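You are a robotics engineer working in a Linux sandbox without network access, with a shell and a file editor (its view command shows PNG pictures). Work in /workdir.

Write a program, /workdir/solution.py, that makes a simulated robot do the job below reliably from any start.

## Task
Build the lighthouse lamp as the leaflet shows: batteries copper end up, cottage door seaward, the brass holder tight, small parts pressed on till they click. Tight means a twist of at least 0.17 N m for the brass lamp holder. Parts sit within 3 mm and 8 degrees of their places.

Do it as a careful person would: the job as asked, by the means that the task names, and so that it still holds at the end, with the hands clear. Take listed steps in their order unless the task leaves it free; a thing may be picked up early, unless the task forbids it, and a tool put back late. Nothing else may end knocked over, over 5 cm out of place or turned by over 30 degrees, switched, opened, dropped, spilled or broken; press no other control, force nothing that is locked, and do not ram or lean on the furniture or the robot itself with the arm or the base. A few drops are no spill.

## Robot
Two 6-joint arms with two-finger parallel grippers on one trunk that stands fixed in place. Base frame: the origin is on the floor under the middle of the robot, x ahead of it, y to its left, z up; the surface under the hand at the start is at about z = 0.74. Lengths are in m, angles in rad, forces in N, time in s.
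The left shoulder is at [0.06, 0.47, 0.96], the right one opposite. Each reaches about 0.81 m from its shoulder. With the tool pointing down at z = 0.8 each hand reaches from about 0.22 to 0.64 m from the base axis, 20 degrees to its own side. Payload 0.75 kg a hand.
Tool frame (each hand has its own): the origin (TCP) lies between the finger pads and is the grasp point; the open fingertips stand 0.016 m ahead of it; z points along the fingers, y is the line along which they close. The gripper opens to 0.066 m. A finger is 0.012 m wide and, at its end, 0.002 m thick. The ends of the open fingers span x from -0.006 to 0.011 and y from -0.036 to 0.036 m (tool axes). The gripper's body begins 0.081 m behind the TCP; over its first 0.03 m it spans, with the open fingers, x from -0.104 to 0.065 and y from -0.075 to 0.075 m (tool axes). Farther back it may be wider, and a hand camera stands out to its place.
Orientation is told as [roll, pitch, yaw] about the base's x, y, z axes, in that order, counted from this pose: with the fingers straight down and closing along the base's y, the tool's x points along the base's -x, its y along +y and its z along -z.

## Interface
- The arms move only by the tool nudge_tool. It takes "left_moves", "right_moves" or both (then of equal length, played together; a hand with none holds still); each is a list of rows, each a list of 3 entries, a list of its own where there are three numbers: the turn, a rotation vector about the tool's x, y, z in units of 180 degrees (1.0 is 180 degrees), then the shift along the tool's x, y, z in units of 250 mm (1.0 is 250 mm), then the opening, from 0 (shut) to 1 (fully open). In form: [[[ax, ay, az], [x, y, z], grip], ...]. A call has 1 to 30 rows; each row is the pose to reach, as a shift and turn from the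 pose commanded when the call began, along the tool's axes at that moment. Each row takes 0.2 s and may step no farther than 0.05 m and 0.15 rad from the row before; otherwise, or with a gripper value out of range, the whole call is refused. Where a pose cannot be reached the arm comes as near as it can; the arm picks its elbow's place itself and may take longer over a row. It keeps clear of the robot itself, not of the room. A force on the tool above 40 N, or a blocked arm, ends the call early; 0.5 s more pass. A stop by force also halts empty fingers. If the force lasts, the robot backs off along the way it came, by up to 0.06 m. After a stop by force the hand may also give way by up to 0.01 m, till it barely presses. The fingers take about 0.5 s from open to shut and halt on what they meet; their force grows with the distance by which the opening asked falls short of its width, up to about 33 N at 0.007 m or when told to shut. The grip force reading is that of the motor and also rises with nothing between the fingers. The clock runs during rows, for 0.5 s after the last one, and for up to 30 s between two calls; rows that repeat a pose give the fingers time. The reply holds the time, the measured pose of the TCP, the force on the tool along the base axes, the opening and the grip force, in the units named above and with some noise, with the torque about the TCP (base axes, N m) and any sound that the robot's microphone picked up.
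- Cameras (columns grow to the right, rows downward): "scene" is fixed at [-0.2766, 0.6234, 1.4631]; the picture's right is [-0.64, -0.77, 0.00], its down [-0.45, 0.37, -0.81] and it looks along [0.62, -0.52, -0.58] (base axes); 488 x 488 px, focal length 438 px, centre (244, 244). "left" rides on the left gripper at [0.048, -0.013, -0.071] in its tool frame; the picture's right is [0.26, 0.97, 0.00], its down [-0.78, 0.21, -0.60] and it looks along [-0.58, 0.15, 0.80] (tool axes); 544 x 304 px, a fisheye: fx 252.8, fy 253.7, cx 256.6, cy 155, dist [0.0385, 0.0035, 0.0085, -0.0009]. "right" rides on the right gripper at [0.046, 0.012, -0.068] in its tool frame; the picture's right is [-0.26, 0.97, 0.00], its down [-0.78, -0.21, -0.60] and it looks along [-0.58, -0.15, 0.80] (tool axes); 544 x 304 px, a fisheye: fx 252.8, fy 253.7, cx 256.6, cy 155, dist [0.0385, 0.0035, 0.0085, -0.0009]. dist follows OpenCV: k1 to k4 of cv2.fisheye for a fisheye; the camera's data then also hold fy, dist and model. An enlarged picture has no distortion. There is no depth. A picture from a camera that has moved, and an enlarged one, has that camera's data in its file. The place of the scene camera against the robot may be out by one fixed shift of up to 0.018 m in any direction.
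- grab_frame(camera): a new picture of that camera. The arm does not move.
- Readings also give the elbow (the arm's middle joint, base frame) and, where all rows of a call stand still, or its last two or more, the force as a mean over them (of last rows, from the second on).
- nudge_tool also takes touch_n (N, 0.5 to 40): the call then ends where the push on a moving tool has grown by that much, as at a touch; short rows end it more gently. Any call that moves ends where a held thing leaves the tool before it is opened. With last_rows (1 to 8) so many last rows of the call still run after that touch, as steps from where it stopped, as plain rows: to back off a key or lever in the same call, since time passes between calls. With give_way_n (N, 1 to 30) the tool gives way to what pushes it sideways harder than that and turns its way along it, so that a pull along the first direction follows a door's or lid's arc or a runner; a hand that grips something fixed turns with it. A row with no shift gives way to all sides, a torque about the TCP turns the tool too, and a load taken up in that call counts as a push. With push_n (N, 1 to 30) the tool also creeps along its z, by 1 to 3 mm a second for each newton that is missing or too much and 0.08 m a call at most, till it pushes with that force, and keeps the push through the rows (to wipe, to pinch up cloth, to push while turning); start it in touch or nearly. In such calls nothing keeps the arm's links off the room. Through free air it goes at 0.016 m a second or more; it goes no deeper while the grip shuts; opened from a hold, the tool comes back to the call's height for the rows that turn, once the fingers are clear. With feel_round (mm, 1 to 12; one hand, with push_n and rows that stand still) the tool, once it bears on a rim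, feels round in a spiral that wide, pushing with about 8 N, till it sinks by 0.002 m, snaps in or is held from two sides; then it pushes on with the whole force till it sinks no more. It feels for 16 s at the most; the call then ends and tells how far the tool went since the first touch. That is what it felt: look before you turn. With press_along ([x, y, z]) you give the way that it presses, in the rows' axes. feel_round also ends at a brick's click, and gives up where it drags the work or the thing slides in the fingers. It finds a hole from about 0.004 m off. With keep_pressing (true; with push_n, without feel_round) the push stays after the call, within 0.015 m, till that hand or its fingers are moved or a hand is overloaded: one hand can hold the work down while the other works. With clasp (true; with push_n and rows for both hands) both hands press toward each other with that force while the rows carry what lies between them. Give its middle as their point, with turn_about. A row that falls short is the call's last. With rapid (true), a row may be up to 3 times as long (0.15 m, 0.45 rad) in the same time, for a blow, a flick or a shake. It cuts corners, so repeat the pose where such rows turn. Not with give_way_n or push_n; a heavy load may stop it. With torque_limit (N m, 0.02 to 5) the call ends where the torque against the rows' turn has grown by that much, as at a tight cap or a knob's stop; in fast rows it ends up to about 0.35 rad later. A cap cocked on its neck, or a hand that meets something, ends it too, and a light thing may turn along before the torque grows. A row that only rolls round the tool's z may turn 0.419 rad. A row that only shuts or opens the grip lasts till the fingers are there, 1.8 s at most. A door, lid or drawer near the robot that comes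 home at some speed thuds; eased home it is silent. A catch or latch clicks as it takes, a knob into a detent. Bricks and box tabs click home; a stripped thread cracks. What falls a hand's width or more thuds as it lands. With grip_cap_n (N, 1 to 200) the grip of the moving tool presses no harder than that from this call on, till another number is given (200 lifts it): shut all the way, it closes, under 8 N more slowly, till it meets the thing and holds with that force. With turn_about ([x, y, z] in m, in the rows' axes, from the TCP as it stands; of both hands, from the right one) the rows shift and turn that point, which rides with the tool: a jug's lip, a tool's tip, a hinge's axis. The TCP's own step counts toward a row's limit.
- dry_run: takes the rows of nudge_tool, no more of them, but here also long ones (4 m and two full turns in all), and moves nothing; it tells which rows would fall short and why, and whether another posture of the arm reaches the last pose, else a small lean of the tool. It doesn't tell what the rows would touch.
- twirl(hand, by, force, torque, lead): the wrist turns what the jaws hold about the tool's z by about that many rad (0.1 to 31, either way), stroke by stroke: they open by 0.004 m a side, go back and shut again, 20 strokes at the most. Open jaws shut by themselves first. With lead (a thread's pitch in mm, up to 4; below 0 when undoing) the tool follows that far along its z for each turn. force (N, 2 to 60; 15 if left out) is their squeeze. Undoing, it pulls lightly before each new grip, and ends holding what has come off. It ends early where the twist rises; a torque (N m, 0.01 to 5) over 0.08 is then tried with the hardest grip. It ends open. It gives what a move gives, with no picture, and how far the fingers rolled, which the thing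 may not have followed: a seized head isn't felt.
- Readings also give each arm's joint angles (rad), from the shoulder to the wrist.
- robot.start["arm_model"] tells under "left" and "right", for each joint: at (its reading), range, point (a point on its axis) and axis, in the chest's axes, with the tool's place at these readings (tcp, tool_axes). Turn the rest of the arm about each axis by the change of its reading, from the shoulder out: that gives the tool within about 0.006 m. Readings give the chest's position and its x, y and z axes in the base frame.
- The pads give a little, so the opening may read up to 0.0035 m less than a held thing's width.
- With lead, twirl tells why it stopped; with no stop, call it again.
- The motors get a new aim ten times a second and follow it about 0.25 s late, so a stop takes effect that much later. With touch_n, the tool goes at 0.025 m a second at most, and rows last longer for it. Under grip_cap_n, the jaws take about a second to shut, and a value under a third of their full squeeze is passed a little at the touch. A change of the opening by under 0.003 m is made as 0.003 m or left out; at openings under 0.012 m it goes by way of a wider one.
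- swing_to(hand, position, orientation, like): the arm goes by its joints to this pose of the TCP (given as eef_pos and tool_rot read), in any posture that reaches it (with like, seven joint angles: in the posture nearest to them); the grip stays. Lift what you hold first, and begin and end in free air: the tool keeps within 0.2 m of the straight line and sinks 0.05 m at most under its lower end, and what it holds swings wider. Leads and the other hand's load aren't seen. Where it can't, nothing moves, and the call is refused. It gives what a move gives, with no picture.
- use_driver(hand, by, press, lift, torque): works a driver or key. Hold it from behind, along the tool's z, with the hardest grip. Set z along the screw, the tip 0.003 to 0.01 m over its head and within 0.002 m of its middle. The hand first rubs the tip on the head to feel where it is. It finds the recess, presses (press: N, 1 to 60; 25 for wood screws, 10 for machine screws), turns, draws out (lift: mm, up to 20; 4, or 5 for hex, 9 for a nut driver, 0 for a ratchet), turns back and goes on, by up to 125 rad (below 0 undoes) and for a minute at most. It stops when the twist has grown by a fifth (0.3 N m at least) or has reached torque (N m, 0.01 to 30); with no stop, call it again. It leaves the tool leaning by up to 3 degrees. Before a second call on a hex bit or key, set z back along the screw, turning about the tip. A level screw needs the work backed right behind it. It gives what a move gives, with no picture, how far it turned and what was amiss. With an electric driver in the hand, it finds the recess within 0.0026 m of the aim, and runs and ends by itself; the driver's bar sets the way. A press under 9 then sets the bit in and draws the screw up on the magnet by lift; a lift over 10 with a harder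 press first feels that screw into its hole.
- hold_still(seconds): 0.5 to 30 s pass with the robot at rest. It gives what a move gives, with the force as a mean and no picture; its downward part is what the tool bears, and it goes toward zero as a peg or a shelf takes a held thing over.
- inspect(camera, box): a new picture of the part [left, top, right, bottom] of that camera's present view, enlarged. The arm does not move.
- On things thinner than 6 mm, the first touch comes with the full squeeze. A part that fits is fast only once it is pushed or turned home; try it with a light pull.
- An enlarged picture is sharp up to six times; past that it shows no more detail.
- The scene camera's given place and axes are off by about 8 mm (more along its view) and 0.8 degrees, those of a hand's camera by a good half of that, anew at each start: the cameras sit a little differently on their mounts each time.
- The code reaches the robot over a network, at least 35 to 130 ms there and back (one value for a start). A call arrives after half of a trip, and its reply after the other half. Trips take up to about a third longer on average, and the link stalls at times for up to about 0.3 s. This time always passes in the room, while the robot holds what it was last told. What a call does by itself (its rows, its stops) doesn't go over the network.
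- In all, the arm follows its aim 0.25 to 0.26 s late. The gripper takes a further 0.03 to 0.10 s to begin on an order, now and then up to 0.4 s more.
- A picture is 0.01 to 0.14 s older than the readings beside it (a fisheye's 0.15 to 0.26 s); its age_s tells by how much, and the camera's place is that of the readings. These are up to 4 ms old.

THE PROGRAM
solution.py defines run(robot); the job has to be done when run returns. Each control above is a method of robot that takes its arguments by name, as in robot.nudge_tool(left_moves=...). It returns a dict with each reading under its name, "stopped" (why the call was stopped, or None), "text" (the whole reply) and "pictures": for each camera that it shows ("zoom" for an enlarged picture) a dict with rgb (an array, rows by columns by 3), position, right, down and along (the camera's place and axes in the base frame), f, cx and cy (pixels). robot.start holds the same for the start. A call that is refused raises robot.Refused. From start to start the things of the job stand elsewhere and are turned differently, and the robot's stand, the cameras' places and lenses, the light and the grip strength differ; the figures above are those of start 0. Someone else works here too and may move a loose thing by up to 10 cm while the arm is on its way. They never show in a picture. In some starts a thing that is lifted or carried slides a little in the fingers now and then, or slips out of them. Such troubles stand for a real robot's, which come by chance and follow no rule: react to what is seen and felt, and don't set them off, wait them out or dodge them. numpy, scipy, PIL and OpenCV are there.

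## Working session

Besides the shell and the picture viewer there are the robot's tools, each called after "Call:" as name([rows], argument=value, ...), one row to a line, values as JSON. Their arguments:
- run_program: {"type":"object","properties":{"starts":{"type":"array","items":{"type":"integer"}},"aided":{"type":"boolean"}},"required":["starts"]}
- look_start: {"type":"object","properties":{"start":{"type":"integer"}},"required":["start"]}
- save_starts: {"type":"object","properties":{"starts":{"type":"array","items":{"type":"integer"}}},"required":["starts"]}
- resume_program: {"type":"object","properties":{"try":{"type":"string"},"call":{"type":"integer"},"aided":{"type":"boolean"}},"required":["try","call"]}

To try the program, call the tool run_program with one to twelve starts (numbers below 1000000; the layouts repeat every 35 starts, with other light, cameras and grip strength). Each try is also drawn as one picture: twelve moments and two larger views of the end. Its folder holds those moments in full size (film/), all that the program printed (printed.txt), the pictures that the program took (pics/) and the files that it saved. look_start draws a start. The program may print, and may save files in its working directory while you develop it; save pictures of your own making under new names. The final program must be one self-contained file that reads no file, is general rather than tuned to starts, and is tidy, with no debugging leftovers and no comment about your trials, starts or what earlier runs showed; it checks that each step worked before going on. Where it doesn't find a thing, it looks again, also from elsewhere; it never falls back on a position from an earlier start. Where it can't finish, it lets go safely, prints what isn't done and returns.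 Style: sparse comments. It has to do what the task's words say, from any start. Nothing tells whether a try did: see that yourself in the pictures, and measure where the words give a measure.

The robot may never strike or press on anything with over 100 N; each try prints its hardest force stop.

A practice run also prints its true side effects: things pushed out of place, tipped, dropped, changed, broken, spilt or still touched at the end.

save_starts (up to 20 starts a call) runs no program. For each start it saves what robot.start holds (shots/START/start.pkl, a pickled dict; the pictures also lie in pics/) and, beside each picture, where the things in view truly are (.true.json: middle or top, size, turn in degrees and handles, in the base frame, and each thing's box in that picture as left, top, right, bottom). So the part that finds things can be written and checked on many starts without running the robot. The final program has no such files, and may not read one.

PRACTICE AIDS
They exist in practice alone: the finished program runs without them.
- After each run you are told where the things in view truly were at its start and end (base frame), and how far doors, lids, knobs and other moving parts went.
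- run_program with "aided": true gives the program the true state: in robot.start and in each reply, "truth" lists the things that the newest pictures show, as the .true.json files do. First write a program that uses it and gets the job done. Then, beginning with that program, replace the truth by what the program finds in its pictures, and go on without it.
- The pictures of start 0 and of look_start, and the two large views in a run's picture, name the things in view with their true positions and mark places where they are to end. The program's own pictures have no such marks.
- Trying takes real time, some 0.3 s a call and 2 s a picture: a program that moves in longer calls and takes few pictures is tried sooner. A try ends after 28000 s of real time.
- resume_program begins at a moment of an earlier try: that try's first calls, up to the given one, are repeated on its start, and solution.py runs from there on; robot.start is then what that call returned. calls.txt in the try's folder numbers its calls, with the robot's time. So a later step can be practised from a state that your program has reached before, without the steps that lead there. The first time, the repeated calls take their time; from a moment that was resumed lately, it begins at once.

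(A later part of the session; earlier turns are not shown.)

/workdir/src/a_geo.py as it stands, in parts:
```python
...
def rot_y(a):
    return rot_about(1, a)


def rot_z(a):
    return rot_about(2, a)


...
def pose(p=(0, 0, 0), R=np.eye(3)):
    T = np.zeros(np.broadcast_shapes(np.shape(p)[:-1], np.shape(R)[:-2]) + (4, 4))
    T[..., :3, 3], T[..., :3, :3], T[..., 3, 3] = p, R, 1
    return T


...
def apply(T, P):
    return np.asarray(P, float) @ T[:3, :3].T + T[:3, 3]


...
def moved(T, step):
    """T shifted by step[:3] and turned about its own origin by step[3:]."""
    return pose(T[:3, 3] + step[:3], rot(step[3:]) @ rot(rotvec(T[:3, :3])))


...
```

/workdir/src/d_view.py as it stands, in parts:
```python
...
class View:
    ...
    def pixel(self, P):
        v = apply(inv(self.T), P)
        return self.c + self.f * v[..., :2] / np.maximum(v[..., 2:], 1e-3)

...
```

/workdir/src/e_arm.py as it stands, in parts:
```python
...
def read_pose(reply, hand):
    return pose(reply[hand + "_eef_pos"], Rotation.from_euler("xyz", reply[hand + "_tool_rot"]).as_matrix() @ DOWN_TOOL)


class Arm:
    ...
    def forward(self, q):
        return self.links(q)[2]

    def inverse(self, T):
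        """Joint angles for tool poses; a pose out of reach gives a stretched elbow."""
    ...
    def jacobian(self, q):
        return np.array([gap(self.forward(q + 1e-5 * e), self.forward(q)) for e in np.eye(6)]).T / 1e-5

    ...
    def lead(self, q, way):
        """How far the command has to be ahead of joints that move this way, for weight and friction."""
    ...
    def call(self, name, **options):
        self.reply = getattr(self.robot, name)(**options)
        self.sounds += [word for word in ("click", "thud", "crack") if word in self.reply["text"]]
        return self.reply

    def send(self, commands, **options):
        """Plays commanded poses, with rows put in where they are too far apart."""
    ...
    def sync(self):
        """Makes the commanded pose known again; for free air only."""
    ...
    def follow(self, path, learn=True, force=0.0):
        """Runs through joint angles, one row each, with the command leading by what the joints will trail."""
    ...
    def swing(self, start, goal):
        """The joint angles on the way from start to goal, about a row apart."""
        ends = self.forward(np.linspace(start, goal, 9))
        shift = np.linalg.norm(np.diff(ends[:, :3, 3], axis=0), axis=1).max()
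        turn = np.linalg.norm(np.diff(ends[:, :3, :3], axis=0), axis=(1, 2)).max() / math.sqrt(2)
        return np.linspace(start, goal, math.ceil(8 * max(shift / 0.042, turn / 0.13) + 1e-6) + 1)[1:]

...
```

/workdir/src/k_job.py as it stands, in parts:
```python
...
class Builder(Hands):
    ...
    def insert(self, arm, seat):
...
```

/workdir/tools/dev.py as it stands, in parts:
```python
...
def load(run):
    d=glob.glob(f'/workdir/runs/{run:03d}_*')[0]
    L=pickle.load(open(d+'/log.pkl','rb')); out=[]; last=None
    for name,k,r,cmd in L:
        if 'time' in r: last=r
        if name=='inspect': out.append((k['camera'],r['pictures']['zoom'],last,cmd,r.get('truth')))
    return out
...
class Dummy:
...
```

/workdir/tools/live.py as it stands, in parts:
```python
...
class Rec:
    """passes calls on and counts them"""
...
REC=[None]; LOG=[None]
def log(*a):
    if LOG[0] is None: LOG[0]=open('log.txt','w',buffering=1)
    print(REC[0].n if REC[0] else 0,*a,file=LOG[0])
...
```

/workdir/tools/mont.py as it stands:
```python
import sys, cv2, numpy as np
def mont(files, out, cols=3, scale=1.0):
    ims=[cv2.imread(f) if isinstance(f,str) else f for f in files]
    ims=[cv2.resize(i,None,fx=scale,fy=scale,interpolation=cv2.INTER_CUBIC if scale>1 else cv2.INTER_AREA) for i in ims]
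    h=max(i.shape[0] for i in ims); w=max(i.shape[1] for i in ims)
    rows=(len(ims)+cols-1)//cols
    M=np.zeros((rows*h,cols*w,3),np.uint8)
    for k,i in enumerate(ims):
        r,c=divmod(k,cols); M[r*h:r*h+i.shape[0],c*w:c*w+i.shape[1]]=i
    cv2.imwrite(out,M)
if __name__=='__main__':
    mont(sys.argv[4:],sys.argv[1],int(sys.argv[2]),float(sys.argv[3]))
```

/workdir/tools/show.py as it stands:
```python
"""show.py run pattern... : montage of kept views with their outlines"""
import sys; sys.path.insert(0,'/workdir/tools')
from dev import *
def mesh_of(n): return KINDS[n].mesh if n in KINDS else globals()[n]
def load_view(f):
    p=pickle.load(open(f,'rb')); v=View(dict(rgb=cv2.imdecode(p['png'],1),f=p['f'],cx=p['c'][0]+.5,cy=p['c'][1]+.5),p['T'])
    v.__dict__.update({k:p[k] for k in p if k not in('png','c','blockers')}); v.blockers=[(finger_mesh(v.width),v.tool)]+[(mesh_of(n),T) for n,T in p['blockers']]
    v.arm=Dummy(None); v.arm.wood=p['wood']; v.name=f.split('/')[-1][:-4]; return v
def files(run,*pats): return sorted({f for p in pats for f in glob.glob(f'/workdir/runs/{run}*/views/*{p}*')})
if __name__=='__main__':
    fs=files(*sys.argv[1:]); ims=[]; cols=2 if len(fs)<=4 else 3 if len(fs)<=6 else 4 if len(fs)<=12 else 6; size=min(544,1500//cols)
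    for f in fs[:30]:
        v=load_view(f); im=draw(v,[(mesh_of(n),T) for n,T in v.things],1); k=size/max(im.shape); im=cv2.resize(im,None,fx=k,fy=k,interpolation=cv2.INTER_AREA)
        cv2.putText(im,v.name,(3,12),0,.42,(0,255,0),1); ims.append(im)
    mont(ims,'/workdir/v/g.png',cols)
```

```bash
cd /workdir; cat > exp/n1.py <<'E'
import sys; sys.path.insert(0,'/workdir/tools')
from dev import *
out=pickle.load(open(glob.glob('/workdir/runs/021*/log.pkl')[0],'rb'))
st=pickle.load(open('/workdir/shots/5/start.pkl','rb')); A=Arm(Dummy(st),'left')
print(out[3][2]['text'][:900])
R=[]
for tag,C,r in out:
    q=A.inverse(read_pose(r,'left')); F=np.array(r.get('left_mean force',r['left_force'])); M=np.array(r['left_wrist_torque']); J=A.jacobian(q)
    tau=-J.T@np.r_[F,M]; lag=A.inverse(C)-q-A.lead(q,0); R.append((lag,tau,q,J))
lag=np.array([r[0] for r in R]); tau=np.array([r[1] for r in R])
for j in range(6):
    p=np.polyfit(tau[:,j],lag[:,j],1); print(j,'K',1/p[0],'c',p[1],'res',np.std(lag[:,j]-np.polyval(p,tau[:,j])),'range',np.percentile(tau[:,j],[0,10,90,100]))
last=R[0][2]
for (tag,C,r),(l,t,q,J) in list(zip(out,R))[:60]:
    n=q+A.lead(q,0)+t/STIFFNESS; e=gap(A.forward(n),C)
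    print(f'{tag:6}',(1e3*(q-last)).round().astype(int),'lag',(1e3*l).round().astype(int),'tau/K',(1e3*t/STIFFNESS).round().astype(int),'noise',(1e3*e).round(1)); last=q
E
python3 exp/n1.py
```

```text
time: 8.8
left_eef_pos: [0.4611, 0.121, 0.9596]
left_tool_rot: [0.021, -0.199, -0.684]
left_force: [-3.2, 2.8, -1.0]
left_mean force: [-2.38, 2.52, -0.65]
left_wrist_torque: [-0.04, -0.02, 0.04]
left_gripper_width: 0.0659
left_finger_force: 0.1
left_joint angles: [0.728, 0.496, 0.0, 1.21, -0.03, 1.241, 0.052]
left_elbow: [0.2061, 0.3401, 1.1959]
right_eef_pos: [0.3307, -0.1231, 1.0395]
right_tool_rot: [-0.014, 0.009, 0.003]
right_force: [-0.5, -2.2, -0.7]
right_mean force: [-0.87, -1.02, -0.42]
right_wrist_torque: [0.09, 0.01, 0.01]
right_gripper_width: 0.0659
right_finger_force: 0.0
right_joint angles: [0.909, 0.291, 0.0, 1.25, -0.002, 1.616, 0.906]
right_elbow: [0.148, -0.3571, 1.2301]
left joints allow a turn about the tool's z of: [2.967, -2.967]
chest position: [-0.0001, 0.0, 0.96]
chest axes: [[1.0, 0.0, 0.0], [0.0, 1.0, 0.0], [0.0, 0.0, 1.0]]
0 K 122.54469326511797 c 0.00046562177032390595 res 0.0023933259806101794 range [-0.2203 -0.1525  0.1295  0.2531]
1 K -156.749907779078 c 0.004830838057612703 res 0.010234119236156075 range [-1.1172 -0.4508  0.3236  0.68  ]
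2 K 245.5367507750387 c -0.0004867980618902555 res 0.0044087285230439265 range [-1.4866 -1.3138  1.2597  1.6307]
3 K 256.20720691052065 c 5.1462308532538e-05 res 0.0030808478123214335 range [-0.0934 -0.0504  0.0587  0.1215]
4 K -531.9431335726055 c 0.0005350084224064617 res 0.004058090294948183 range [-1.0838 -0.8746  0.957   1.2909]
5 K -708.5118133299721 c -0.00019575099058970495 res 0.003677637119943939 range [-0.0562 -0.0299  0.0265  0.0635]
big    [0 0 0 0 0 0] lag [-5 14 -2  4  2 -4] tau/K [ 0  0 -1  1 -3 -1] noise [  1.9   1.    7.1 -13.9 -11.5   2.2]
same   [ 0  1 -1  0  0  0] lag [-5 13 -1  4  2 -3] tau/K [ 0 -1 -3  1 -7  2] noise [  2.8   0.1   8.6 -17.9 -17.2  -0. ]
same   [-1  1 -1  2  1 -2] lag [-4 12  0  2  1 -2] tau/K [-1 -1 -3 -1 -7  1] noise [  2.2  -0.6   8.6 -17.3 -17.1  -0.2]
same   [0 0 0 0 0 0] lag [-4 12  0  2  1 -2] tau/K [-1 -1 -3 -1 -7  2] noise [  2.   -0.8   8.6 -17.1 -17.   -1.5]
same   [0 0 0 0 0 0] lag [-4 12  0  2  1 -2] tau/K [-1 -1 -3 -1 -6 -1] noise [  2.   -0.5   8.2 -16.8 -15.4   2. ]
same   [0 0 0 0 0 0] lag [-3 12  1  2  1 -1] tau/K [ 0  0 -2  1 -5  2] noise [  2.2  -0.    7.4 -13.4 -15.4  -1. ]
same   [-1  0 -1  0  0 -1] lag [-3 11  1  1  1 -1] tau/K [-1  0 -2  1 -4  3] noise [  1.8  -0.3   7.4 -12.5 -14.7  -2. ]
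still  [ 0  2 -2  0  3  0] lag [-3 10  4  2 -2 -1] tau/K [-1  0 -1  0 -3  2] noise [  1.3  -0.2   7.  -10.9 -11.   -1. ]
still  [0 0 0 0 0 0] lag [-3 10  3  2 -2 -1] tau/K [ 0  0 -1  1 -2  0] noise [  1.6   0.5   6.7  -9.9 -10.3   2.6]
small  [ 0  0  1  0 -1  0] lag [ 1  8  8 -1 -9  3] tau/K [-1  1  0 -1 -1  1] noise [-0.5 -0.9  6.3 -5.4 -5.6  0.2]
small  [  0   0  19  -2 -19   0] lag [-3  1  6  1 -2  0] tau/K [ 1  2  4 -1  6 -1] noise [-0.1  1.7  0.1  2.6  6.9  4.7]
small  [-1 -1  7  6 -5 -3] lag [-2  2  0  0  3  1] tau/K [-1  1  3 -1  7  1] noise [-1.2  0.9 -0.4  2.6  5.   0.8]
small  [ 0  1 -1  0  1  0] lag [ 0  2  3 -1 -2  2] tau/K [-1  0  0 -1  0  1] noise [-0.4 -0.6  2.1 -1.9 -1.5  0.6]
small  [0 0 0 0 0 0] lag [-2  1  5  1 -2 -1] tau/K [0 1 2 2 4 1] noise [0.5 1.2 0.9 3.1 1.1 0.3]
small  [ -2  -1   3   6  -3 -11] lag [-3  1  3  2  3  1] tau/K [0 0 2 1 4 0] noise [ 1.1  1.   0.7 -1.9  0.   3.9]
mid    [ 18   2 -24 -10  26   6] lag [ 0 16 -9  0  4 -1] tau/K [-1 -1 -4 -1 -9  1] noise [  0.4  -1.6   8.3 -17.4 -18.9  -3.1]
mid    [ 27   7 -20  -6   5  17] lag [ 3 15 -5 -9  0  7] tau/K [ 0 -1 -4 -1 -9 -1] noise [  1.3  -0.9   9.  -11.1 -23.7   4.3]
mid    [ -6  -8  40   2 -17   1] lag [ -2 -11   2   3  -1   0] tau/K [ 0  0  5  1 11  1] noise [-1.7  2.3 -7.4 14.7 21.1  1.7]
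mid    [-16   0 -25   4  31 -13] lag [  2  -6 -16  -5   6   5] tau/K [-1 -4 -2  0  0 -1] noise [-1.5  1.  -5.4  8.9  4.8  3.4]
big    [  68   -7   58 -127  -94   99] lag [ 1 -9  1 -4 -2  3] tau/K [-1 -1  4  0 10  1] noise [-2.3  1.8 -6.1 16.6 16.9 -0.3]
same   [ 0  0 -1  0  1  0] lag [ 1 -9  2 -4 -3  3] tau/K [-1  0  3  0  9  2] noise [-2.1  1.4 -5.8 15.8 15.7 -1.3]
same   [0 0 0 0 0 0] lag [ 1 -8  2 -4 -3  4] tau/K [ 0 -1  3  1  8  0] noise [-1.5  2.  -5.2 15.1 14.2  1.8]
same   [ 0 -2  3  0 -3  1] lag [ 0 -6 -1 -4  0  3] tau/K [ 0  0  3  0  7 -1] noise [-1.7  1.7 -4.9 12.7 12.4  2.2]
same   [ 0  0 -1  0  1  0] lag [ 0 -6 -1 -4 -1  3] tau/K [-1 -1  2 -2  7 -2] noise [-2.2  0.9 -4.4 10.7 13.2  1.9]
same   [0 0 0 0 0 0] lag [ 1 -6 -1 -4 -2  3] tau/K [ 1 -1  2  0  6 -3] noise [-1.3  2.  -4.1 11.5 11.8  4.8]
same   [ 0  1 -2  0  1  0] lag [ 1 -7  2 -4 -3  4] tau/K [ 0 -1  2  0  6  0] noise [-1.3  0.9 -3.4 10.5  9.8  0.9]
still  [ 0 -1  2  0 -3  0] lag [ 1 -5  0 -4  0  3] tau/K [ 0 -1  2 -1  6 -1] noise [-1.5  0.9 -3.7  9.1 10.2  2.5]
still  [ 0  0 -1  0  1  0] lag [ 1 -5  0 -4 -1  4] tau/K [-1  0  2 -1  6  1] noise [-1.8  0.5 -3.5  9.9  9.3 -0.8]
small  [ 0  0 -5  0  7 -1] lag [ 2 -4 -1 -6 -7  2] tau/K [-1 -3 -2 -1 -1  0] noise [-1.2  0.1 -0.9  7.   3.3 -1.3]
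small  [ 0 -2  1 -1 -4  3] lag [ 6 -8  6 -8 -7  8] tau/K [ 1 -1  3  0  7 -2] noise [-2.3 -0.  -3.5 15.4 11.5  2.5]
small  [ 1  0  6  0 -5  2] lag [  2 -13   7  -1  -3  -2] tau/K [-1  0  4  0 11 -1] noise [-2.4 -0.  -6.7 15.1 18.3 -6. ]
small  [  1  -8  15   0 -12  -2] lag [  4 -10   1  -4   4   0] tau/K [ 0  1  5  1 11 -1] noise [-2.4  0.3 -7.  15.4 13.9 -4.1]
small  [ 3  0  0 -4  1  1] lag [ 2 -8  4 -3 -2 -2] tau/K [ 0 -1  1  0  4 -1] noise [-0.4  0.1 -2.9  8.5  5.4 -4.4]
small  [ 0  0 -1 -7 -1 -2] lag [  0 -10   6   2  -4  -4] tau/K [ 1 -1  2  2  7 -1] noise [-0.8  0.9 -4.1  9.6 12.8 -3.1]
mid    [-10 -36  71   1 -33  -7] lag [ -4 -15  13   6  -9 -10] tau/K [-1 -1  4  0 10  0] noise [-0.9  0.9 -5.4 11.3 20.9 -8. ]
mid    [ -6   0 -52  13  49 -35] lag [-2  8 -2  0 -5  2] tau/K [ 0 -2 -4 -1 -6 -2] noise [ 1.   0.6  5.9 -9.  -8.6  6.1]
mid    [ 15   0  -1 -19  -8  34] lag [ 3  4  5 -1 -7  1] tau/K [ 1  0  0  0 -1 -1] noise [-0.4 -0.6  4.  -2.5 -3.3 -0.4]
mid    [ -4 -23  73   1 -58  -7] lag [-1 -9  2 -3  1  3] tau/K [-1  0  4  1 10  1] noise [-1.1  2.  -5.5 13.9 13.6  1.6]
big    [ -50  122 -217  110  257  -73] lag [-2 16 -6  4  1 -5] tau/K [ 0 -1 -3  0 -7 -1] noise [  1.1  -0.3   8.3 -16.9 -15.5  -1.6]
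same   [ 0  0  0  0 -1  0] lag [-2 16 -6  4  2 -5] tau/K [-1 -1 -3 -1 -7  0] noise [  0.6  -1.    8.2 -17.9 -15.5  -3.3]
same   [0 0 0 0 0 0] lag [-2 16 -6  4  2 -5] tau/K [ 0  0 -2  1 -6  0] noise [  1.2   0.1   7.9 -15.6 -15.6  -1.5]
same   [ 0  1 -1  0  0  0] lag [-2 16 -5  4  2 -5] tau/K [ 0 -1 -2  1 -6  1] noise [  1.1  -0.    8.1 -15.  -15.7  -3. ]
same   [0 0 0 0 0 0] lag [-2 16 -5  4  2 -4] tau/K [-1  0 -2  0 -4 -1] noise [  0.2  -0.5   7.6 -14.9 -12.5  -2.3]
same   [0 0 0 0 0 0] lag [-2 15 -4  4  2 -5] tau/K [ 0 -1 -2  1 -4  1] noise [  0.7  -0.1   7.7 -14.2 -13.7  -3.6]
same   [0 0 0 0 0 0] lag [-2 15 -4  4  2 -4] tau/K [ 0  0 -1 -1 -4 -1] noise [  0.4  -0.5   7.1 -15.1 -11.6  -1.4]
still  [0 0 0 0 0 0] lag [-2 15 -4  4  2 -4] tau/K [ 0 -1 -2  0 -4  1] noise [  0.7  -0.3   7.5 -14.4 -13.5  -3.2]
still  [0 0 0 0 0 0] lag [-2 15 -4  4  2 -4] tau/K [ 1  0 -1  1 -3 -2] noise [  0.8   0.3   6.9 -12.9 -11.7   0.2]
small  [ 0  1  7  0 -1  0] lag [-3  5  4  4 -1 -7] tau/K [0 1 3 1 5 0] noise [-0.5  1.1  2.  -1.2  3.3 -3.9]
small  [ -2   0   5   4  -9 -11] lag [-2  6  3  2  0  1] tau/K [-1  1  2  0  5  0] noise [-0.6  0.3  2.5 -2.4  0.8  1.1]
small  [ 0  0  1  0 -1  0] lag [-2  4  7  0 -4  6] tau/K [-1  1  2 -1  4  2] noise [-0.2  0.3  3.4 -1.6 -0.1  4.6]
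small  [ 0  0  4 -3 -7 10] lag [ 1  4 10 -4 -5  0] tau/K [1 2 3 0 5 0] noise [-0.1  0.8  2.9  4.4 -0.9 -0.4]
small  [ 0 -1  2  0 -1  0] lag [ 0  3  4 -5  1  4] tau/K [ 0  1  3 -1  6 -1] noise [-0.   1.   1.2  4.  -0.7  4.4]
small  [-1  2 -4  1  7 -1] lag [ 5  5 -1 -8  2  8] tau/K [ 1 -2 -2  0 -2 -2] noise [  0.1  -1.2   3.4  -1.7 -12.1   4.5]
mid    [  0   4   7  10 -30   6] lag [ 0 12  3  3  1 -3] tau/K [ 0  1  1  1 -1  2] noise [  0.4  -1.1   6.2 -10.6 -10.2  -4.7]
mid    [-11   3 -17   5  14 -21] lag [-1 15 -4  1  0  0] tau/K [ 0 -1 -4  1 -9  0] noise [  1.4  -1.    8.9 -16.6 -18.7   0.2]
mid    [  0 -21  65   7 -41  16] lag [ 5 -8  0  1 -2  1] tau/K [ 1  1  5  0 12 -2] noise [-4.5  1.  -6.7 17.8 22.1 -0.1]
mid    [  1   0 -25  19   8   0] lag [ 4 13 -5  2 -2  5] tau/K [ 1 -2 -3  3 -7  1] noise [ -0.6  -1.7   7.3 -11.6 -13.6  -0. ]
big    [ -36  -82  190    6 -226  -39] lag [  4 -12   5   3  -3  -1] tau/K [-1 -1  4 -2  9  0] noise [-3.7 -0.9 -6.1 12.2 19.3 -3.6]
same   [ 0 -1  1  0  0  0] lag [  4 -11   5   3  -3  -1] tau/K [ 1  0  4  0 10  0] noise [-3.2  0.2 -6.1 13.7 19.1 -2.3]
same   [0 0 0 0 0 0] lag [  4 -11   4   3  -3  -1] tau/K [ 0  0  4 -1  9 -2] noise [-3.3 -0.  -6.3 13.1 19.2 -1.4]
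```

```bash
cd /workdir; cat runs/017_start5/log.txt | grep -v REPLY | cut -c1-220; cat > solution.py <<'E'
import sys; sys.path.insert(0,'/workdir/tools')
from live import *
def run(robot):
    REC[0]=rb=Rec(robot); a=Arm(rb,'left'); a.sync(); out={}
    T=pose((.46,.12,.96),rot_z(-.7)@rot_y(-.2)@DOWN_TOOL); q0=a.inverse(T)
    a.follow(a.swing(a.joints,q0)); w=np.array([1,1,1,1,1,1.])
    for mode,step,n in (('a',.003,16),('b',.003,16),('tiny',.0006,30),('c',.0015,24)):
        a.send([a.forward(q0-w*.05+a.lead(q0,w))]*3); E=[]
        for k in range(n):
            q=q0+w*step*k; C=a.forward(q+a.lead(q0,w)); a.send([C]*4); E.append(np.r_[a.joints-q,gap(a.tool,a.forward(q))])
        out[mode]=np.array(E)*1e3
    pickle.dump(out,open('log.pkl','wb'))
E
```

```text
41 swing sd [1.5, 1.3, 2.1, 2.1, 2.1, 2.3, 0.6, 0.5, 0.6, 2.2, 2.2, 1.3] step sd [2.5, 1.9, 2.3, 3.5, 3.1, 3.9, 0.8, 0.9, 0.8, 3.6, 2.9, 1.7]
41     [-0.8, -0.1, -0.6, -0.1, 0.2, 0.2, -1.0, -1.5, -0.2, -0.2, 0.1, -0.7, -0.3, -1.9, -1.8, -0.5]
41     [0.7, 0.5, 0.2, 0.6, 1.3, 0.5, -0.1, 0.4, 2.2, 0.4, 1.0, 0.6, 0.6, 1.3, 0.3, 1.3]
41     [-0.2, 0.5, -0.3, -0.7, -0.1, 0.5, 0.1, -0.2, -0.2, -0.4, 0.3, -0.4, 0.2, -2.2, -1.1, -0.3]
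41     [-3.1, -3.8, -5.9, -6.3, -3.5, -4.5, -4.9, -7.4, -3.0, -3.8, -4.7, -3.2, -4.2, -5.0, -5.4, -6.1]
62 rows sd [1.2, 2.7, 3.6, 2.4, 3.4, 2.3, 0.5, 0.5, 0.7, 2.6, 2.3, 1.4] step sd [2.1, 2.2, 3.3, 3.8, 3.7, 3.3, 0.5, 0.7, 1.0, 3.0, 3.5, 1.8]
62     [-0.1, -0.8, -0.4, -1.4, -1.5, -1.4, -1.7, -0.7, -0.9, -1.3, -0.9, -1.1, -1.1, -1.8, -1.6, -1.3]
62     [0.3, 0.8, 0.9, 1.3, 0.6, 1.1, 0.6, 1.4, 0.6, 0.8, -0.1, 0.4, 1.1, 2.2, 0.7, 0.5]
62     [-1.2, -1.4, 0.4, -1.6, -0.4, -0.6, -1.3, -0.5, 0.4, -0.8, 0.2, -0.1, -0.2, -0.4, -0.5, 0.7]
62     [-4.5, -5.3, -5.6, -3.9, -3.2, -4.7, -4.2, -3.9, -5.5, -6.0, -6.5, -0.8, -1.8, -3.6, -4.4, -4.6]
83 rows1 sd [1.5, 1.7, 2.1, 2.8, 2.6, 2.8, 0.5, 0.5, 0.7, 2.2, 2.4, 1.8] step sd [2.4, 2.1, 2.5, 4.6, 3.2, 4.1, 0.5, 0.7, 0.8, 3.4, 3.9, 2.6]
83     [-0.6, -0.6, -0.1, 0.6, 0.0, 0.1, -0.8, -1.0, -0.5, -0.6, -0.6, -0.1, -0.2, 0.0, -1.2, -0.7]
83     [0.3, 1.7, 1.2, 0.8, 1.3, 0.7, -0.1, 0.2, 1.1, 0.7, 0.4, 0.9, 0.7, 1.4, 0.8, -0.1]
83     [0.7, -0.5, -0.2, 0.9, 0.3, 1.7, 1.5, 1.7, 1.1, 0.4, 0.5, 1.7, 1.0, 1.1, 0.4, 1.3]
83     [-3.4, -3.4, -2.6, -1.3, -3.2, -4.2, -4.9, -7.4, 0.8, -1.1, -4.3, -3.0, -3.4, -4.1, -3.4, -5.3]
104 long sd [1.9, 2.6, 2.6, 2.0, 3.5, 4.2, 0.9, 0.8, 0.8, 2.7, 3.5, 2.4] step sd [2.1, 2.8, 2.5, 3.4, 5.0, 6.0, 0.9, 0.8, 1.2, 4.3, 4.7, 3.9]
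104     [0.4, 0.5, 0.7, -1.4, -1.3, -2.0, -0.5, -1.8, -0.9, -0.8, -0.6, 0.1, 0.2, -0.1, 0.3, 0.6]
104     [-0.2, -0.6, 0.4, 1.0, 0.3, -0.1, -0.8, 0.3, -0.3, 1.1, -0.2, -0.7, -1.7, -1.4, -1.2, -1.4]
104     [-0.3, 0.3, 0.2, -2.1, 0.5, 1.1, 1.0, -0.7, -0.3, 0.5, 1.3, -0.2, -0.6, 0.2, -0.0, -0.1]
104     [-3.6, 2.3, -3.2, 1.2, -1.7, 1.9, -5.0, -1.3, 2.1, -3.7, -1.5, 1.6, -0.2, 1.8, 2.2, 2.0]
```

Call:
run_program(starts=[5])

```text
start 5: the program ran to its end; ended at 130 s after 92 calls; force stops 0; side effects: none; picture: runs/022_start5/film.png
truly, at the start (base frame, m): tower ring middle [0.578, 0.216, 0.754], turned -131.0 degrees; tower ring middle [0.378, 0.156, 0.754], turned -157.0 degrees; tower ring middle [0.583, 0.453, 0.754], turned 66.0 degrees; tower ring middle [0.587, 0.07, 0.754], turned 157.0 degrees; tower ring middle [0.41, 0.391, 0.754], turned -137.0 degrees; night light battery middle [0.609, -0.176, 0.765], turned 6.0 degrees; night light battery middle [0.624, -0.037, 0.765], turned -112.0 degrees; night light battery middle [0.491, -0.137, 0.765], turned 5.0 degrees; lighthouse gallery middle [0.419, 0.28, 0.749], turned -107.0 degrees; lantern glass middle [0.577, 0.358, 0.767], turned 84.0 degrees; lantern dome middle [0.279, 0.259, 0.759], turned -160.0 degrees; toy cottage middle [0.312, -0.139, 0.769], turned 87.0 degrees; cottage roof middle [0.534, -0.438, 0.758], turned 163.0 degrees; brass lamp holder middle [0.356, -0.051, 0.751], turned 97.0 degrees; night light bulb middle [0.578, -0.062, 0.748], turned 15.0 degrees; brass finial middle [0.25, 0.052, 0.747], turned 131.0 degrees
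truly, at the end (base frame, m): tower ring middle [0.578, 0.216, 0.754], turned -131.0 degrees; tower ring middle [0.378, 0.156, 0.754], turned -157.0 degrees; tower ring middle [0.583, 0.453, 0.754], turned 66.0 degrees; tower ring middle [0.587, 0.07, 0.754], turned 157.0 degrees; tower ring middle [0.41, 0.391, 0.754], turned -137.0 degrees; night light battery middle [0.609, -0.176, 0.765], turned 6.0 degrees; night light battery middle [0.624, -0.037, 0.765], turned -112.0 degrees; night light battery middle [0.491, -0.137, 0.765], turned 5.0 degrees; lighthouse gallery middle [0.419, 0.28, 0.749], turned -107.0 degrees; lantern glass middle [0.577, 0.358, 0.767], turned 84.0 degrees; lantern dome middle [0.279, 0.259, 0.759], turned -160.0 degrees; toy cottage middle [0.312, -0.139, 0.769], turned 87.0 degrees; cottage roof middle [0.534, -0.438, 0.758], turned 163.0 degrees; brass lamp holder middle [0.356, -0.051, 0.751], turned 97.0 degrees; night light bulb middle [0.578, -0.062, 0.748], turned 15.0 degrees; brass finial middle [0.25, 0.052, 0.747], turned 131.0 degrees
```

```bash
cd /workdir; python3 -c "
import pickle,numpy as np
np.set_printoptions(suppress=True,precision=1,linewidth=220)
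o=pickle.load(open('runs/022_start5/log.pkl','rb'))
for m,E in o.items():
    print(m)
    for j,n in enumerate('q0 q1 q2 q3 q4 q5 x y z'.split()): print(n,' '.join(f'{v:5.1f}' for v in E[:,j]))
"
```

```text
a
q0   1.1   2.4   0.8   4.2   2.0  -0.6   2.9  -0.7   0.1  -1.8   0.1  -0.1   2.0  -0.7   2.7  -0.1
q1   6.2   4.0   1.0   2.2   1.8  -1.5  -2.5  -3.5  -6.4  -5.6  -5.3  -1.4  -3.3  -3.9  -4.7  -5.6
q2  -9.1  -4.2   2.1  -1.5  -2.4   3.8   3.0   2.7  10.8   7.7   6.6   7.7   5.5   4.4  10.9   7.2
q3   1.5  -2.8   1.3   1.9  -1.3   2.7  -1.6   2.7  -1.0   3.1  -0.4   2.2  -1.4   1.0  -2.1   0.2
q4   1.9  -0.8  -4.0   1.3   2.6  -1.3   0.4  -2.4  -5.7  -5.6  -6.0   0.9  -2.2  -2.6  -5.6  -2.3
q5   2.6   5.1   1.2   5.4   3.3   0.5   6.4   1.5   4.5   2.5   4.6   1.1   5.4   1.2   4.6   2.6
x   1.9   1.4   0.6   1.7   0.6  -0.4   0.2  -0.0  -1.2  -0.8  -0.3  -1.4  -0.2  -0.5  -0.7  -1.0
y  -0.5  -0.2   0.3   1.9   0.6   0.6   1.4   0.2   0.8   0.2   0.2   1.6   1.2   0.2   1.8   0.8
z  -0.3  -0.7  -1.1  -0.7  -0.2  -0.4   0.3   1.0   0.0   0.6   0.8  -1.7   0.0   0.7  -0.9   0.7
b
q0  -1.9  -1.3  -1.9  -1.5  -0.6   0.6   0.5   0.7  -0.1  -0.4  -2.0   1.4   1.7  -1.3   0.1  -0.4
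q1  -6.4  -3.0  -0.1  -2.5  -1.0  -1.1  -4.7  -1.4  -4.2  -5.6  -5.4  -7.5  -7.5  -8.4  -5.2  -6.9
q2   2.7   3.4   1.4   3.4   1.6  -1.1   4.5   1.5   5.2   3.7   2.6   8.0   5.1   5.5   4.5  11.6
q3   2.6   3.8   1.8   1.3   4.4   0.7   4.0   0.7   3.0   0.3   3.3  -0.2  -3.5  -0.1   3.1   1.4
q4  -0.3   3.7   7.8   3.2   4.5   7.2   3.1   7.7   0.6   1.5   0.2  -1.2   2.5  -0.2   5.1  -0.5
q5  -7.6  -3.6  -2.5  -3.0  -1.1   0.5   2.3   1.8   5.2   1.0  -0.4   3.2   5.8   1.0   4.0   3.1
x  -0.8  -1.1  -1.9  -1.5  -0.6  -0.6  -0.6  -1.1  -0.7  -1.0  -0.7  -0.8  -1.1  -1.3  -1.2  -2.1
y  -0.0   1.0   0.7   0.5   1.2   1.1   1.8   1.6   1.2   0.6   0.0   1.5   1.2   0.2   1.8   1.8
z   2.5   0.3  -0.7   0.1  -0.1   0.7   0.9   0.0   0.5   1.7   2.0   1.4   2.2   2.6   1.2  -0.0
tiny
q0   3.7   3.1   3.3   2.3   2.7   2.7   1.9   1.7   0.7   1.0   0.3   0.8   0.0   0.4  -1.0  -1.0  -1.8  -2.0  -1.3  -1.7   0.1  -1.4  -2.0  -1.2  -0.7  -1.3  -1.9  -0.6  -1.1   0.6
q1  -5.7  -5.3  -6.1  -5.3  -6.2  -5.0  -5.7  -5.7  -4.8  -5.7  -5.1  -5.8  -6.5  -4.7  -5.7  -6.1  -7.8  -7.1  -7.9  -7.7  -8.0  -8.4  -9.4  -8.3  -6.9  -7.8  -7.8  -7.9  -7.7  -8.9
q2  -1.1  -0.7   8.1   7.4   8.2   6.4   7.0   6.4   6.8  12.8  11.4  11.7  12.2   8.9   9.7   9.7  13.7  13.3  14.3  13.1  16.6  16.5  17.4  17.2  14.1  15.1  15.2  16.6  15.7  17.1
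q3   1.8   0.7  -0.1  -0.7  -1.7   2.2   1.6   1.0   0.6   1.7   1.3   0.1  -0.5   1.5   3.1   2.4   1.9   1.2   0.4  -0.2   1.6   3.4   2.8   1.8   0.9   0.3   4.7   3.8   3.1   0.8
q4   4.8   5.2   0.4   2.5   0.7   2.7   1.0   1.7   0.6  -3.2  -2.2   1.4  -0.3   3.4   1.9   0.5  -3.6  -5.7  -6.7  -5.5  -6.6  -7.8  -9.6  -9.3  -5.3  -7.2  -6.1  -7.3  -5.4  -7.5
q5   1.1   2.6   2.8   1.9   3.3   4.8   4.0   3.8   1.8   2.4   0.7   3.4   2.6   4.2   2.1   2.0   1.2   0.9   1.7   1.4   4.3   1.0   0.4   2.4  -2.9  -3.5  -3.8  -2.4  -2.8   1.3
x   1.0   0.5  -0.4  -1.0  -0.9  -0.3  -0.5  -0.7  -1.0  -1.3  -1.5  -2.0  -2.2  -1.8  -2.0  -1.9  -2.3  -2.1  -2.0  -2.2  -1.8  -1.9  -2.1  -1.9  -1.9  -2.1  -1.9  -1.7  -2.1  -1.7
y   2.2   1.9   2.6   2.3   2.2   2.7   2.2   2.0   1.5   2.2   1.8   2.3   1.8   2.2   1.8   1.5   1.2   0.7   0.9   0.6   2.0   1.5   1.1   1.3   1.4   1.0   1.5   2.0   1.8   2.0
z   3.2   2.8   0.5   0.2   0.5   0.4   0.7   0.8   0.2  -1.1  -1.0  -0.9  -0.6  -0.6  -0.2  -0.0  -0.3  -0.4  -0.3  -0.1  -1.0  -0.7  -0.5  -1.0  -0.8  -0.6  -0.7  -1.1  -0.9  -0.7
c
q0  -0.6  -1.8  -2.7  -2.6  -1.9  -3.8  -4.9  -1.6   0.2  -1.0  -2.4  -2.4  -0.3   0.7   0.8  -0.7  -1.2  -1.3  -1.3  -2.4  -1.5  -1.3  -2.0   0.0
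q1  -7.9  -8.8 -10.4 -10.6 -10.2 -10.5 -11.8  -7.9  -9.0 -10.3 -11.4 -11.7 -11.5 -13.3 -11.8 -11.6 -12.9 -12.6 -13.2  -7.4  -8.3  -9.4 -11.3 -11.6
q2  11.5  16.7  21.6  19.8  18.9  16.7  20.1  21.6  20.4  19.6  20.5  25.5  25.6  26.7  22.7  22.0  23.4  26.0  23.9  21.7  19.1  20.8  20.8  18.2
q3   0.5   3.3   3.6   1.3  -0.3   5.2   3.5   1.1  -1.0   2.4   0.9   4.5   3.5   0.3  -1.4   3.1   1.4  -0.2   3.5   2.1   0.3   3.1   1.4  -1.5
q4  -2.6  -5.3  -9.1  -7.6  -9.7  -3.5  -6.1  -2.1  -4.4  -6.8  -7.1  -8.2  -8.2  -8.0  -8.1  -9.1 -11.8 -11.2 -11.1   0.7  -0.4  -4.5  -5.2  -4.9
q5  -2.7  -1.5  -2.1   0.4  -1.0  -3.1  -4.2  -0.6   1.4   0.5  -0.8  -2.5  -0.6   3.0   3.1   1.7   2.3   2.2  -0.3   0.1   1.0  -2.2  -0.8   1.7
x  -1.8  -2.4  -3.0  -3.2  -2.7  -3.2  -4.0  -4.0  -3.1  -2.6  -3.4  -3.7  -3.2  -3.5  -2.9  -2.6  -2.8  -3.6  -2.8  -4.8  -4.0  -3.3  -3.6  -2.8
y   1.3   1.7   1.6   1.3   0.9   1.4   0.9   2.7   2.6   2.1   1.5   2.6   3.3   3.5   2.6   2.4   1.8   2.1   2.3   2.9   2.4   2.6   1.9   1.9
z   0.4  -0.7  -1.4  -0.7  -0.6   0.2  -0.2  -2.9  -1.8  -0.8  -0.5  -1.9  -2.1  -1.5  -1.0  -0.8  -0.5  -1.5  -0.5  -3.0  -1.7  -1.6  -0.6   0.4
```

```bash
cd /workdir; cat > solution.py <<'E'
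import sys; sys.path.insert(0,'/workdir/tools')
from live import *
def run(robot):
    REC[0]=rb=Rec(robot); a=Arm(rb,'left'); a.sync(); out={}
    T=pose((.46,.12,.96),rot_z(-.7)@rot_y(-.2)@DOWN_TOOL); q0=a.inverse(T); rng=np.random.default_rng(1)
    a.follow(a.swing(a.joints,q0)); w=np.array([1,1,1,1,1,1.])
    def swing(C):
        a.call('swing_to',hand='left',position=C[:3,3].tolist(),orientation=Rotation.from_matrix(C[:3,:3]@DOWN_TOOL).as_euler('xyz').tolist(),like=list(a.reply['left_joint angles'])); a.command=C
    def probe(tag,sync=False):
        C=a.forward(q0-w*.07+a.lead(q0,w))
        swing(C) if sync else a.send([C]*3)
        E=[]
        for k in (-2,-1,0):
            q=q0+w*.012*k; a.send([a.forward(q+a.lead(q0,w))]*4); E.append(np.r_[a.joints-q,gap(a.tool,a.forward(q))])
        log(tag,np.round(np.mean(E,0)*1e3,1).tolist())
    for k in range(3): probe('sync',True)
    for k in range(5): probe('rows')
    probe('sync',True)
    for k in range(5):
        a.send([moved(T,rng.normal(size=6)*(.04,.04,.02,.2,.2,.5)+(-.08,.08,0,0,0,0))]); probe('big')
    probe('sync',True)
    for k in range(3):
        for i in range(8): a.send([moved(a.command,rng.normal(size=6)*([.0005]*3+[.002]*3))]*4)
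        probe('tiny')
    probe('sync',True)
E
```

```text
(no output)
```

Call:
run_program(starts=[5])

```text
start 5: the program ran to its end; ended at 153 s after 107 calls; force stops 0; side effects: none; picture: runs/023_start5/film.png
truly, at the start (base frame, m): tower ring middle [0.578, 0.216, 0.754], turned -131.0 degrees; tower ring middle [0.378, 0.156, 0.754], turned -157.0 degrees; tower ring middle [0.583, 0.453, 0.754], turned 66.0 degrees; tower ring middle [0.587, 0.07, 0.754], turned 157.0 degrees; tower ring middle [0.41, 0.391, 0.754], turned -137.0 degrees; night light battery middle [0.609, -0.176, 0.765], turned 6.0 degrees; night light battery middle [0.624, -0.037, 0.765], turned -112.0 degrees; night light battery middle [0.491, -0.137, 0.765], turned 5.0 degrees; lighthouse gallery middle [0.419, 0.28, 0.749], turned -107.0 degrees; lantern glass middle [0.577, 0.358, 0.767], turned 84.0 degrees; lantern dome middle [0.279, 0.259, 0.759], turned -160.0 degrees; toy cottage middle [0.312, -0.139, 0.769], turned 87.0 degrees; cottage roof middle [0.534, -0.438, 0.758], turned 163.0 degrees; brass lamp holder middle [0.356, -0.051, 0.751], turned 97.0 degrees; night light bulb middle [0.578, -0.062, 0.748], turned 15.0 degrees; brass finial middle [0.25, 0.052, 0.747], turned 131.0 degrees
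truly, at the end (base frame, m): tower ring middle [0.578, 0.216, 0.754], turned -131.0 degrees; tower ring middle [0.378, 0.156, 0.754], turned -157.0 degrees; tower ring middle [0.583, 0.453, 0.754], turned 66.0 degrees; tower ring middle [0.587, 0.07, 0.754], turned 157.0 degrees; tower ring middle [0.41, 0.391, 0.754], turned -137.0 degrees; night light battery middle [0.609, -0.176, 0.765], turned 6.0 degrees; night light battery middle [0.624, -0.037, 0.765], turned -112.0 degrees; night light battery middle [0.491, -0.137, 0.765], turned 5.0 degrees; lighthouse gallery middle [0.419, 0.28, 0.749], turned -107.0 degrees; lantern glass middle [0.577, 0.358, 0.767], turned 84.0 degrees; lantern dome middle [0.279, 0.259, 0.759], turned -160.0 degrees; toy cottage middle [0.312, -0.139, 0.769], turned 87.0 degrees; cottage roof middle [0.534, -0.438, 0.758], turned 163.0 degrees; brass lamp holder middle [0.356, -0.051, 0.751], turned 97.0 degrees; night light bulb middle [0.578, -0.062, 0.748], turned 15.0 degrees; brass finial middle [0.25, 0.052, 0.747], turned 131.0 degrees
```

```bash
cd /workdir; cat runs/023_start5/log.txt | cut -c1-200
```

```text
6 sync [1.8, 1.9, -0.8, 1.3, 0.8, 0.5, 0.9, 0.9, -0.8, 2.3, 0.3, 1.2]
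10 sync [3.6, 5.0, -8.7, -0.4, 4.4, 1.9, 2.1, 0.6, 0.1, 0.5, 0.6, 1.8]
14 sync [-0.1, -7.3, 9.3, 2.2, -1.9, -4.2, -1.1, 1.5, 0.8, 1.0, -0.7, 3.8]
18 rows [-0.1, -2.0, 3.3, -1.2, -2.6, -2.6, -0.4, -0.0, 0.1, -2.3, 0.3, 2.7]
22 rows [1.5, -0.1, -2.8, -0.2, 3.7, 0.3, 0.4, 0.6, 0.9, 0.5, 0.6, 1.1]
26 rows [-1.2, -2.8, -0.4, -0.6, 3.7, -0.8, -1.0, -0.1, 1.5, -0.3, 0.8, -0.3]
30 rows [4.8, 0.5, -3.6, -2.5, 4.5, 4.7, 1.4, 1.6, 0.8, -0.1, 1.9, 0.5]
34 rows [3.1, 1.0, -4.6, -1.7, 3.3, 1.9, 1.2, 0.7, 0.9, -1.2, 0.6, 1.4]
38 sync [-0.1, -2.5, -1.0, -1.0, 3.3, 1.4, -0.5, 0.1, 1.6, -0.7, 0.2, -1.3]
43 big [-0.2, -3.9, 4.0, 1.0, -1.3, -1.6, -0.4, 0.5, 0.8, -0.3, -1.4, 1.3]
48 big [1.2, -2.9, -1.8, -0.7, 6.7, -1.4, -0.4, 1.0, 1.9, 0.6, 2.2, 2.5]
53 big [-1.2, -2.9, 3.9, -1.0, -3.0, -0.9, -0.8, -0.4, 0.3, -2.3, -0.6, -0.1]
58 big [0.9, -3.2, 2.1, -0.4, 4.1, 1.1, -0.7, 1.2, 0.8, 1.9, 2.4, -0.2]
63 big [-1.0, 2.0, -4.5, 0.4, -0.8, -2.2, 0.6, -1.1, 0.5, -2.4, -2.3, 1.1]
67 sync [-0.1, -0.7, -0.5, -0.4, 1.9, -1.1, -0.3, 0.1, 0.5, -0.0, 1.0, 1.0]
79 tiny [-1.7, 1.4, -4.4, -0.0, 3.4, -1.2, -0.4, -0.9, 0.6, -0.0, 0.5, -0.6]
91 tiny [2.1, -6.6, 11.9, -0.9, -7.6, 2.6, -0.3, 1.6, -0.2, -1.7, -1.5, -0.3]
103 tiny [-0.0, 3.2, -6.6, 0.7, 6.2, 2.1, 0.3, -0.1, 0.3, 2.7, 1.3, -2.3]
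107 sync [-1.1, -0.3, -3.1, 1.3, 2.2, -2.6, -0.0, -0.5, 1.2, -0.3, -1.4, 1.3]
```

```bash
cd /workdir; python3 tools/show.py 020 0205 0212 0227 0231 0236 0242 0255 0258 0262 0277 0286 0292
```

```text
(no output)
```

View /workdir/v/g.png

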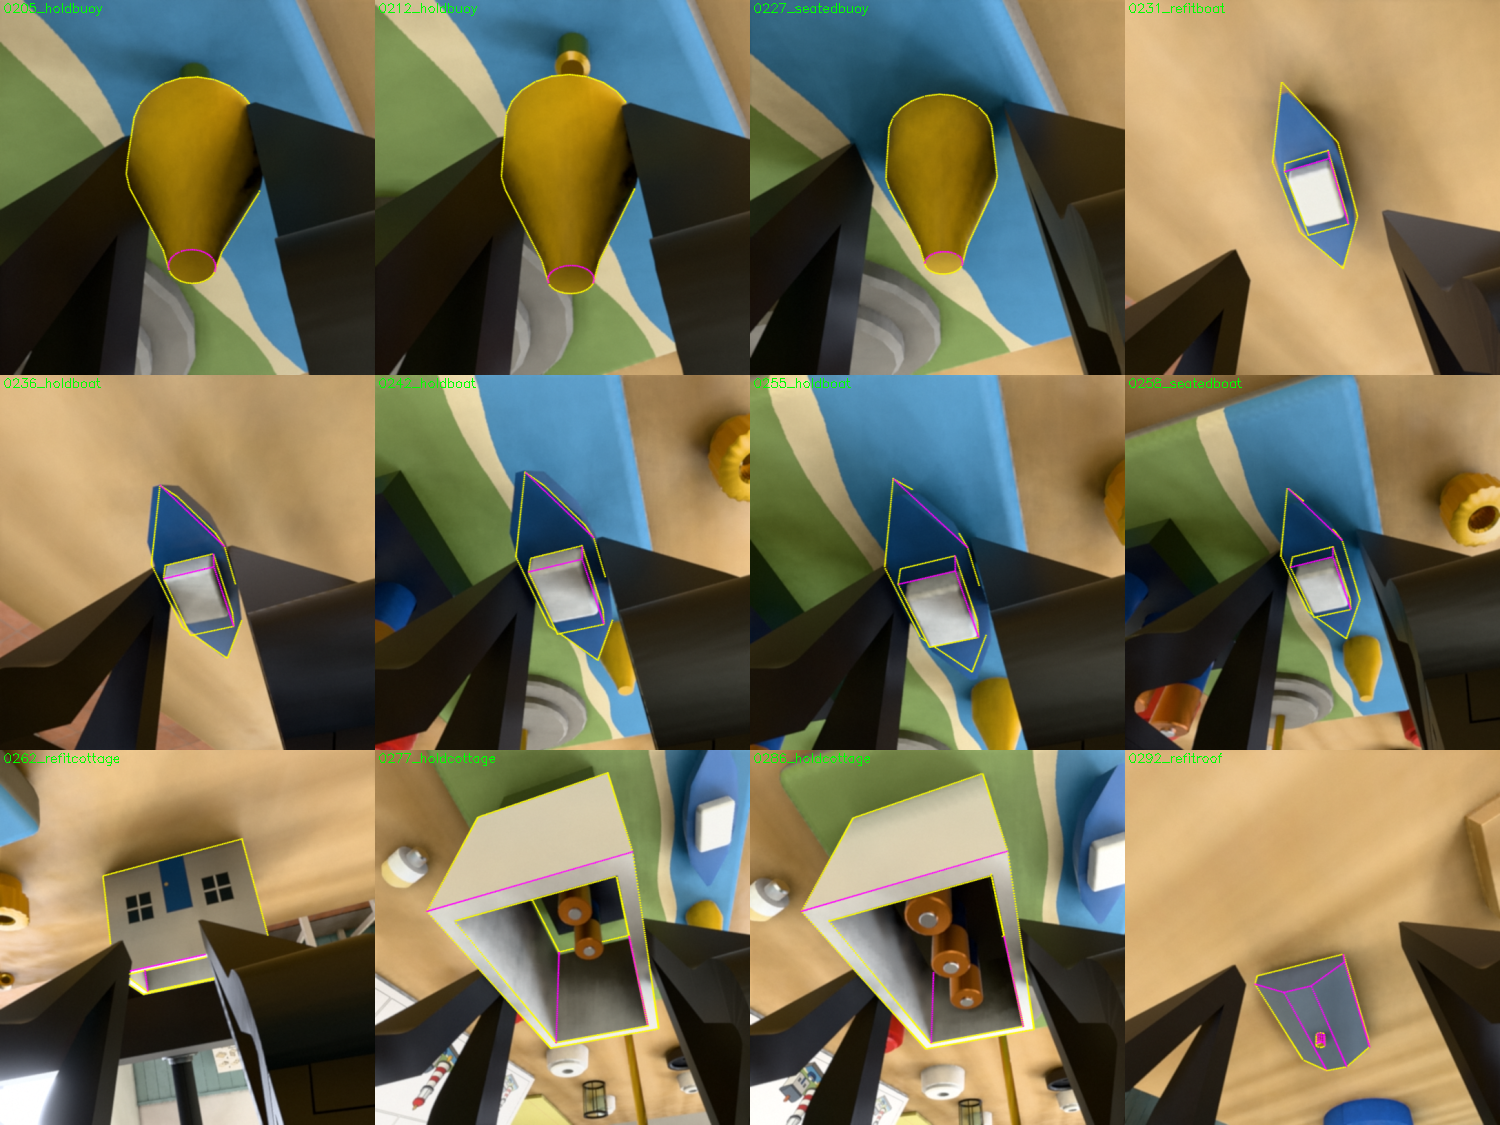

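```bash
cd /workdir; cat > tools/raw.py <<'E'
"""raw.py run pattern... : the kept views without outlines, brightened"""
import sys; sys.path.insert(0,'/workdir/tools')
from show import *
fs=files(*sys.argv[1:]); ims=[]; cols=2 if len(fs)<=4 else 3 if len(fs)<=6 else 4; size=1500//cols
for f in fs[:12]:
    v=load_view(f); im=(255*(v.rgb[...,::-1]/255)**.7).astype(np.uint8)
    if v.things:
        n,T=v.things[0]; u=v.pixel(apply(T,mesh_of(n).V)); c=(u.min(0)+u.max(0))/2; h=np.ptp(u,axis=0).max()*.62
        im=cv2.warpAffine(im,np.c_[np.eye(2),h-c]*size/2/h,(size,size),flags=cv2.INTER_CUBIC)
    cv2.putText(im,v.name,(3,12),0,.42,(0,255,0),1); ims.append(im)
mont(ims,'/workdir/v/g.png',cols)
E
python3 tools/raw.py 020 0231 0236 0239 0242 0255 0258
```

```text
(no output)
```

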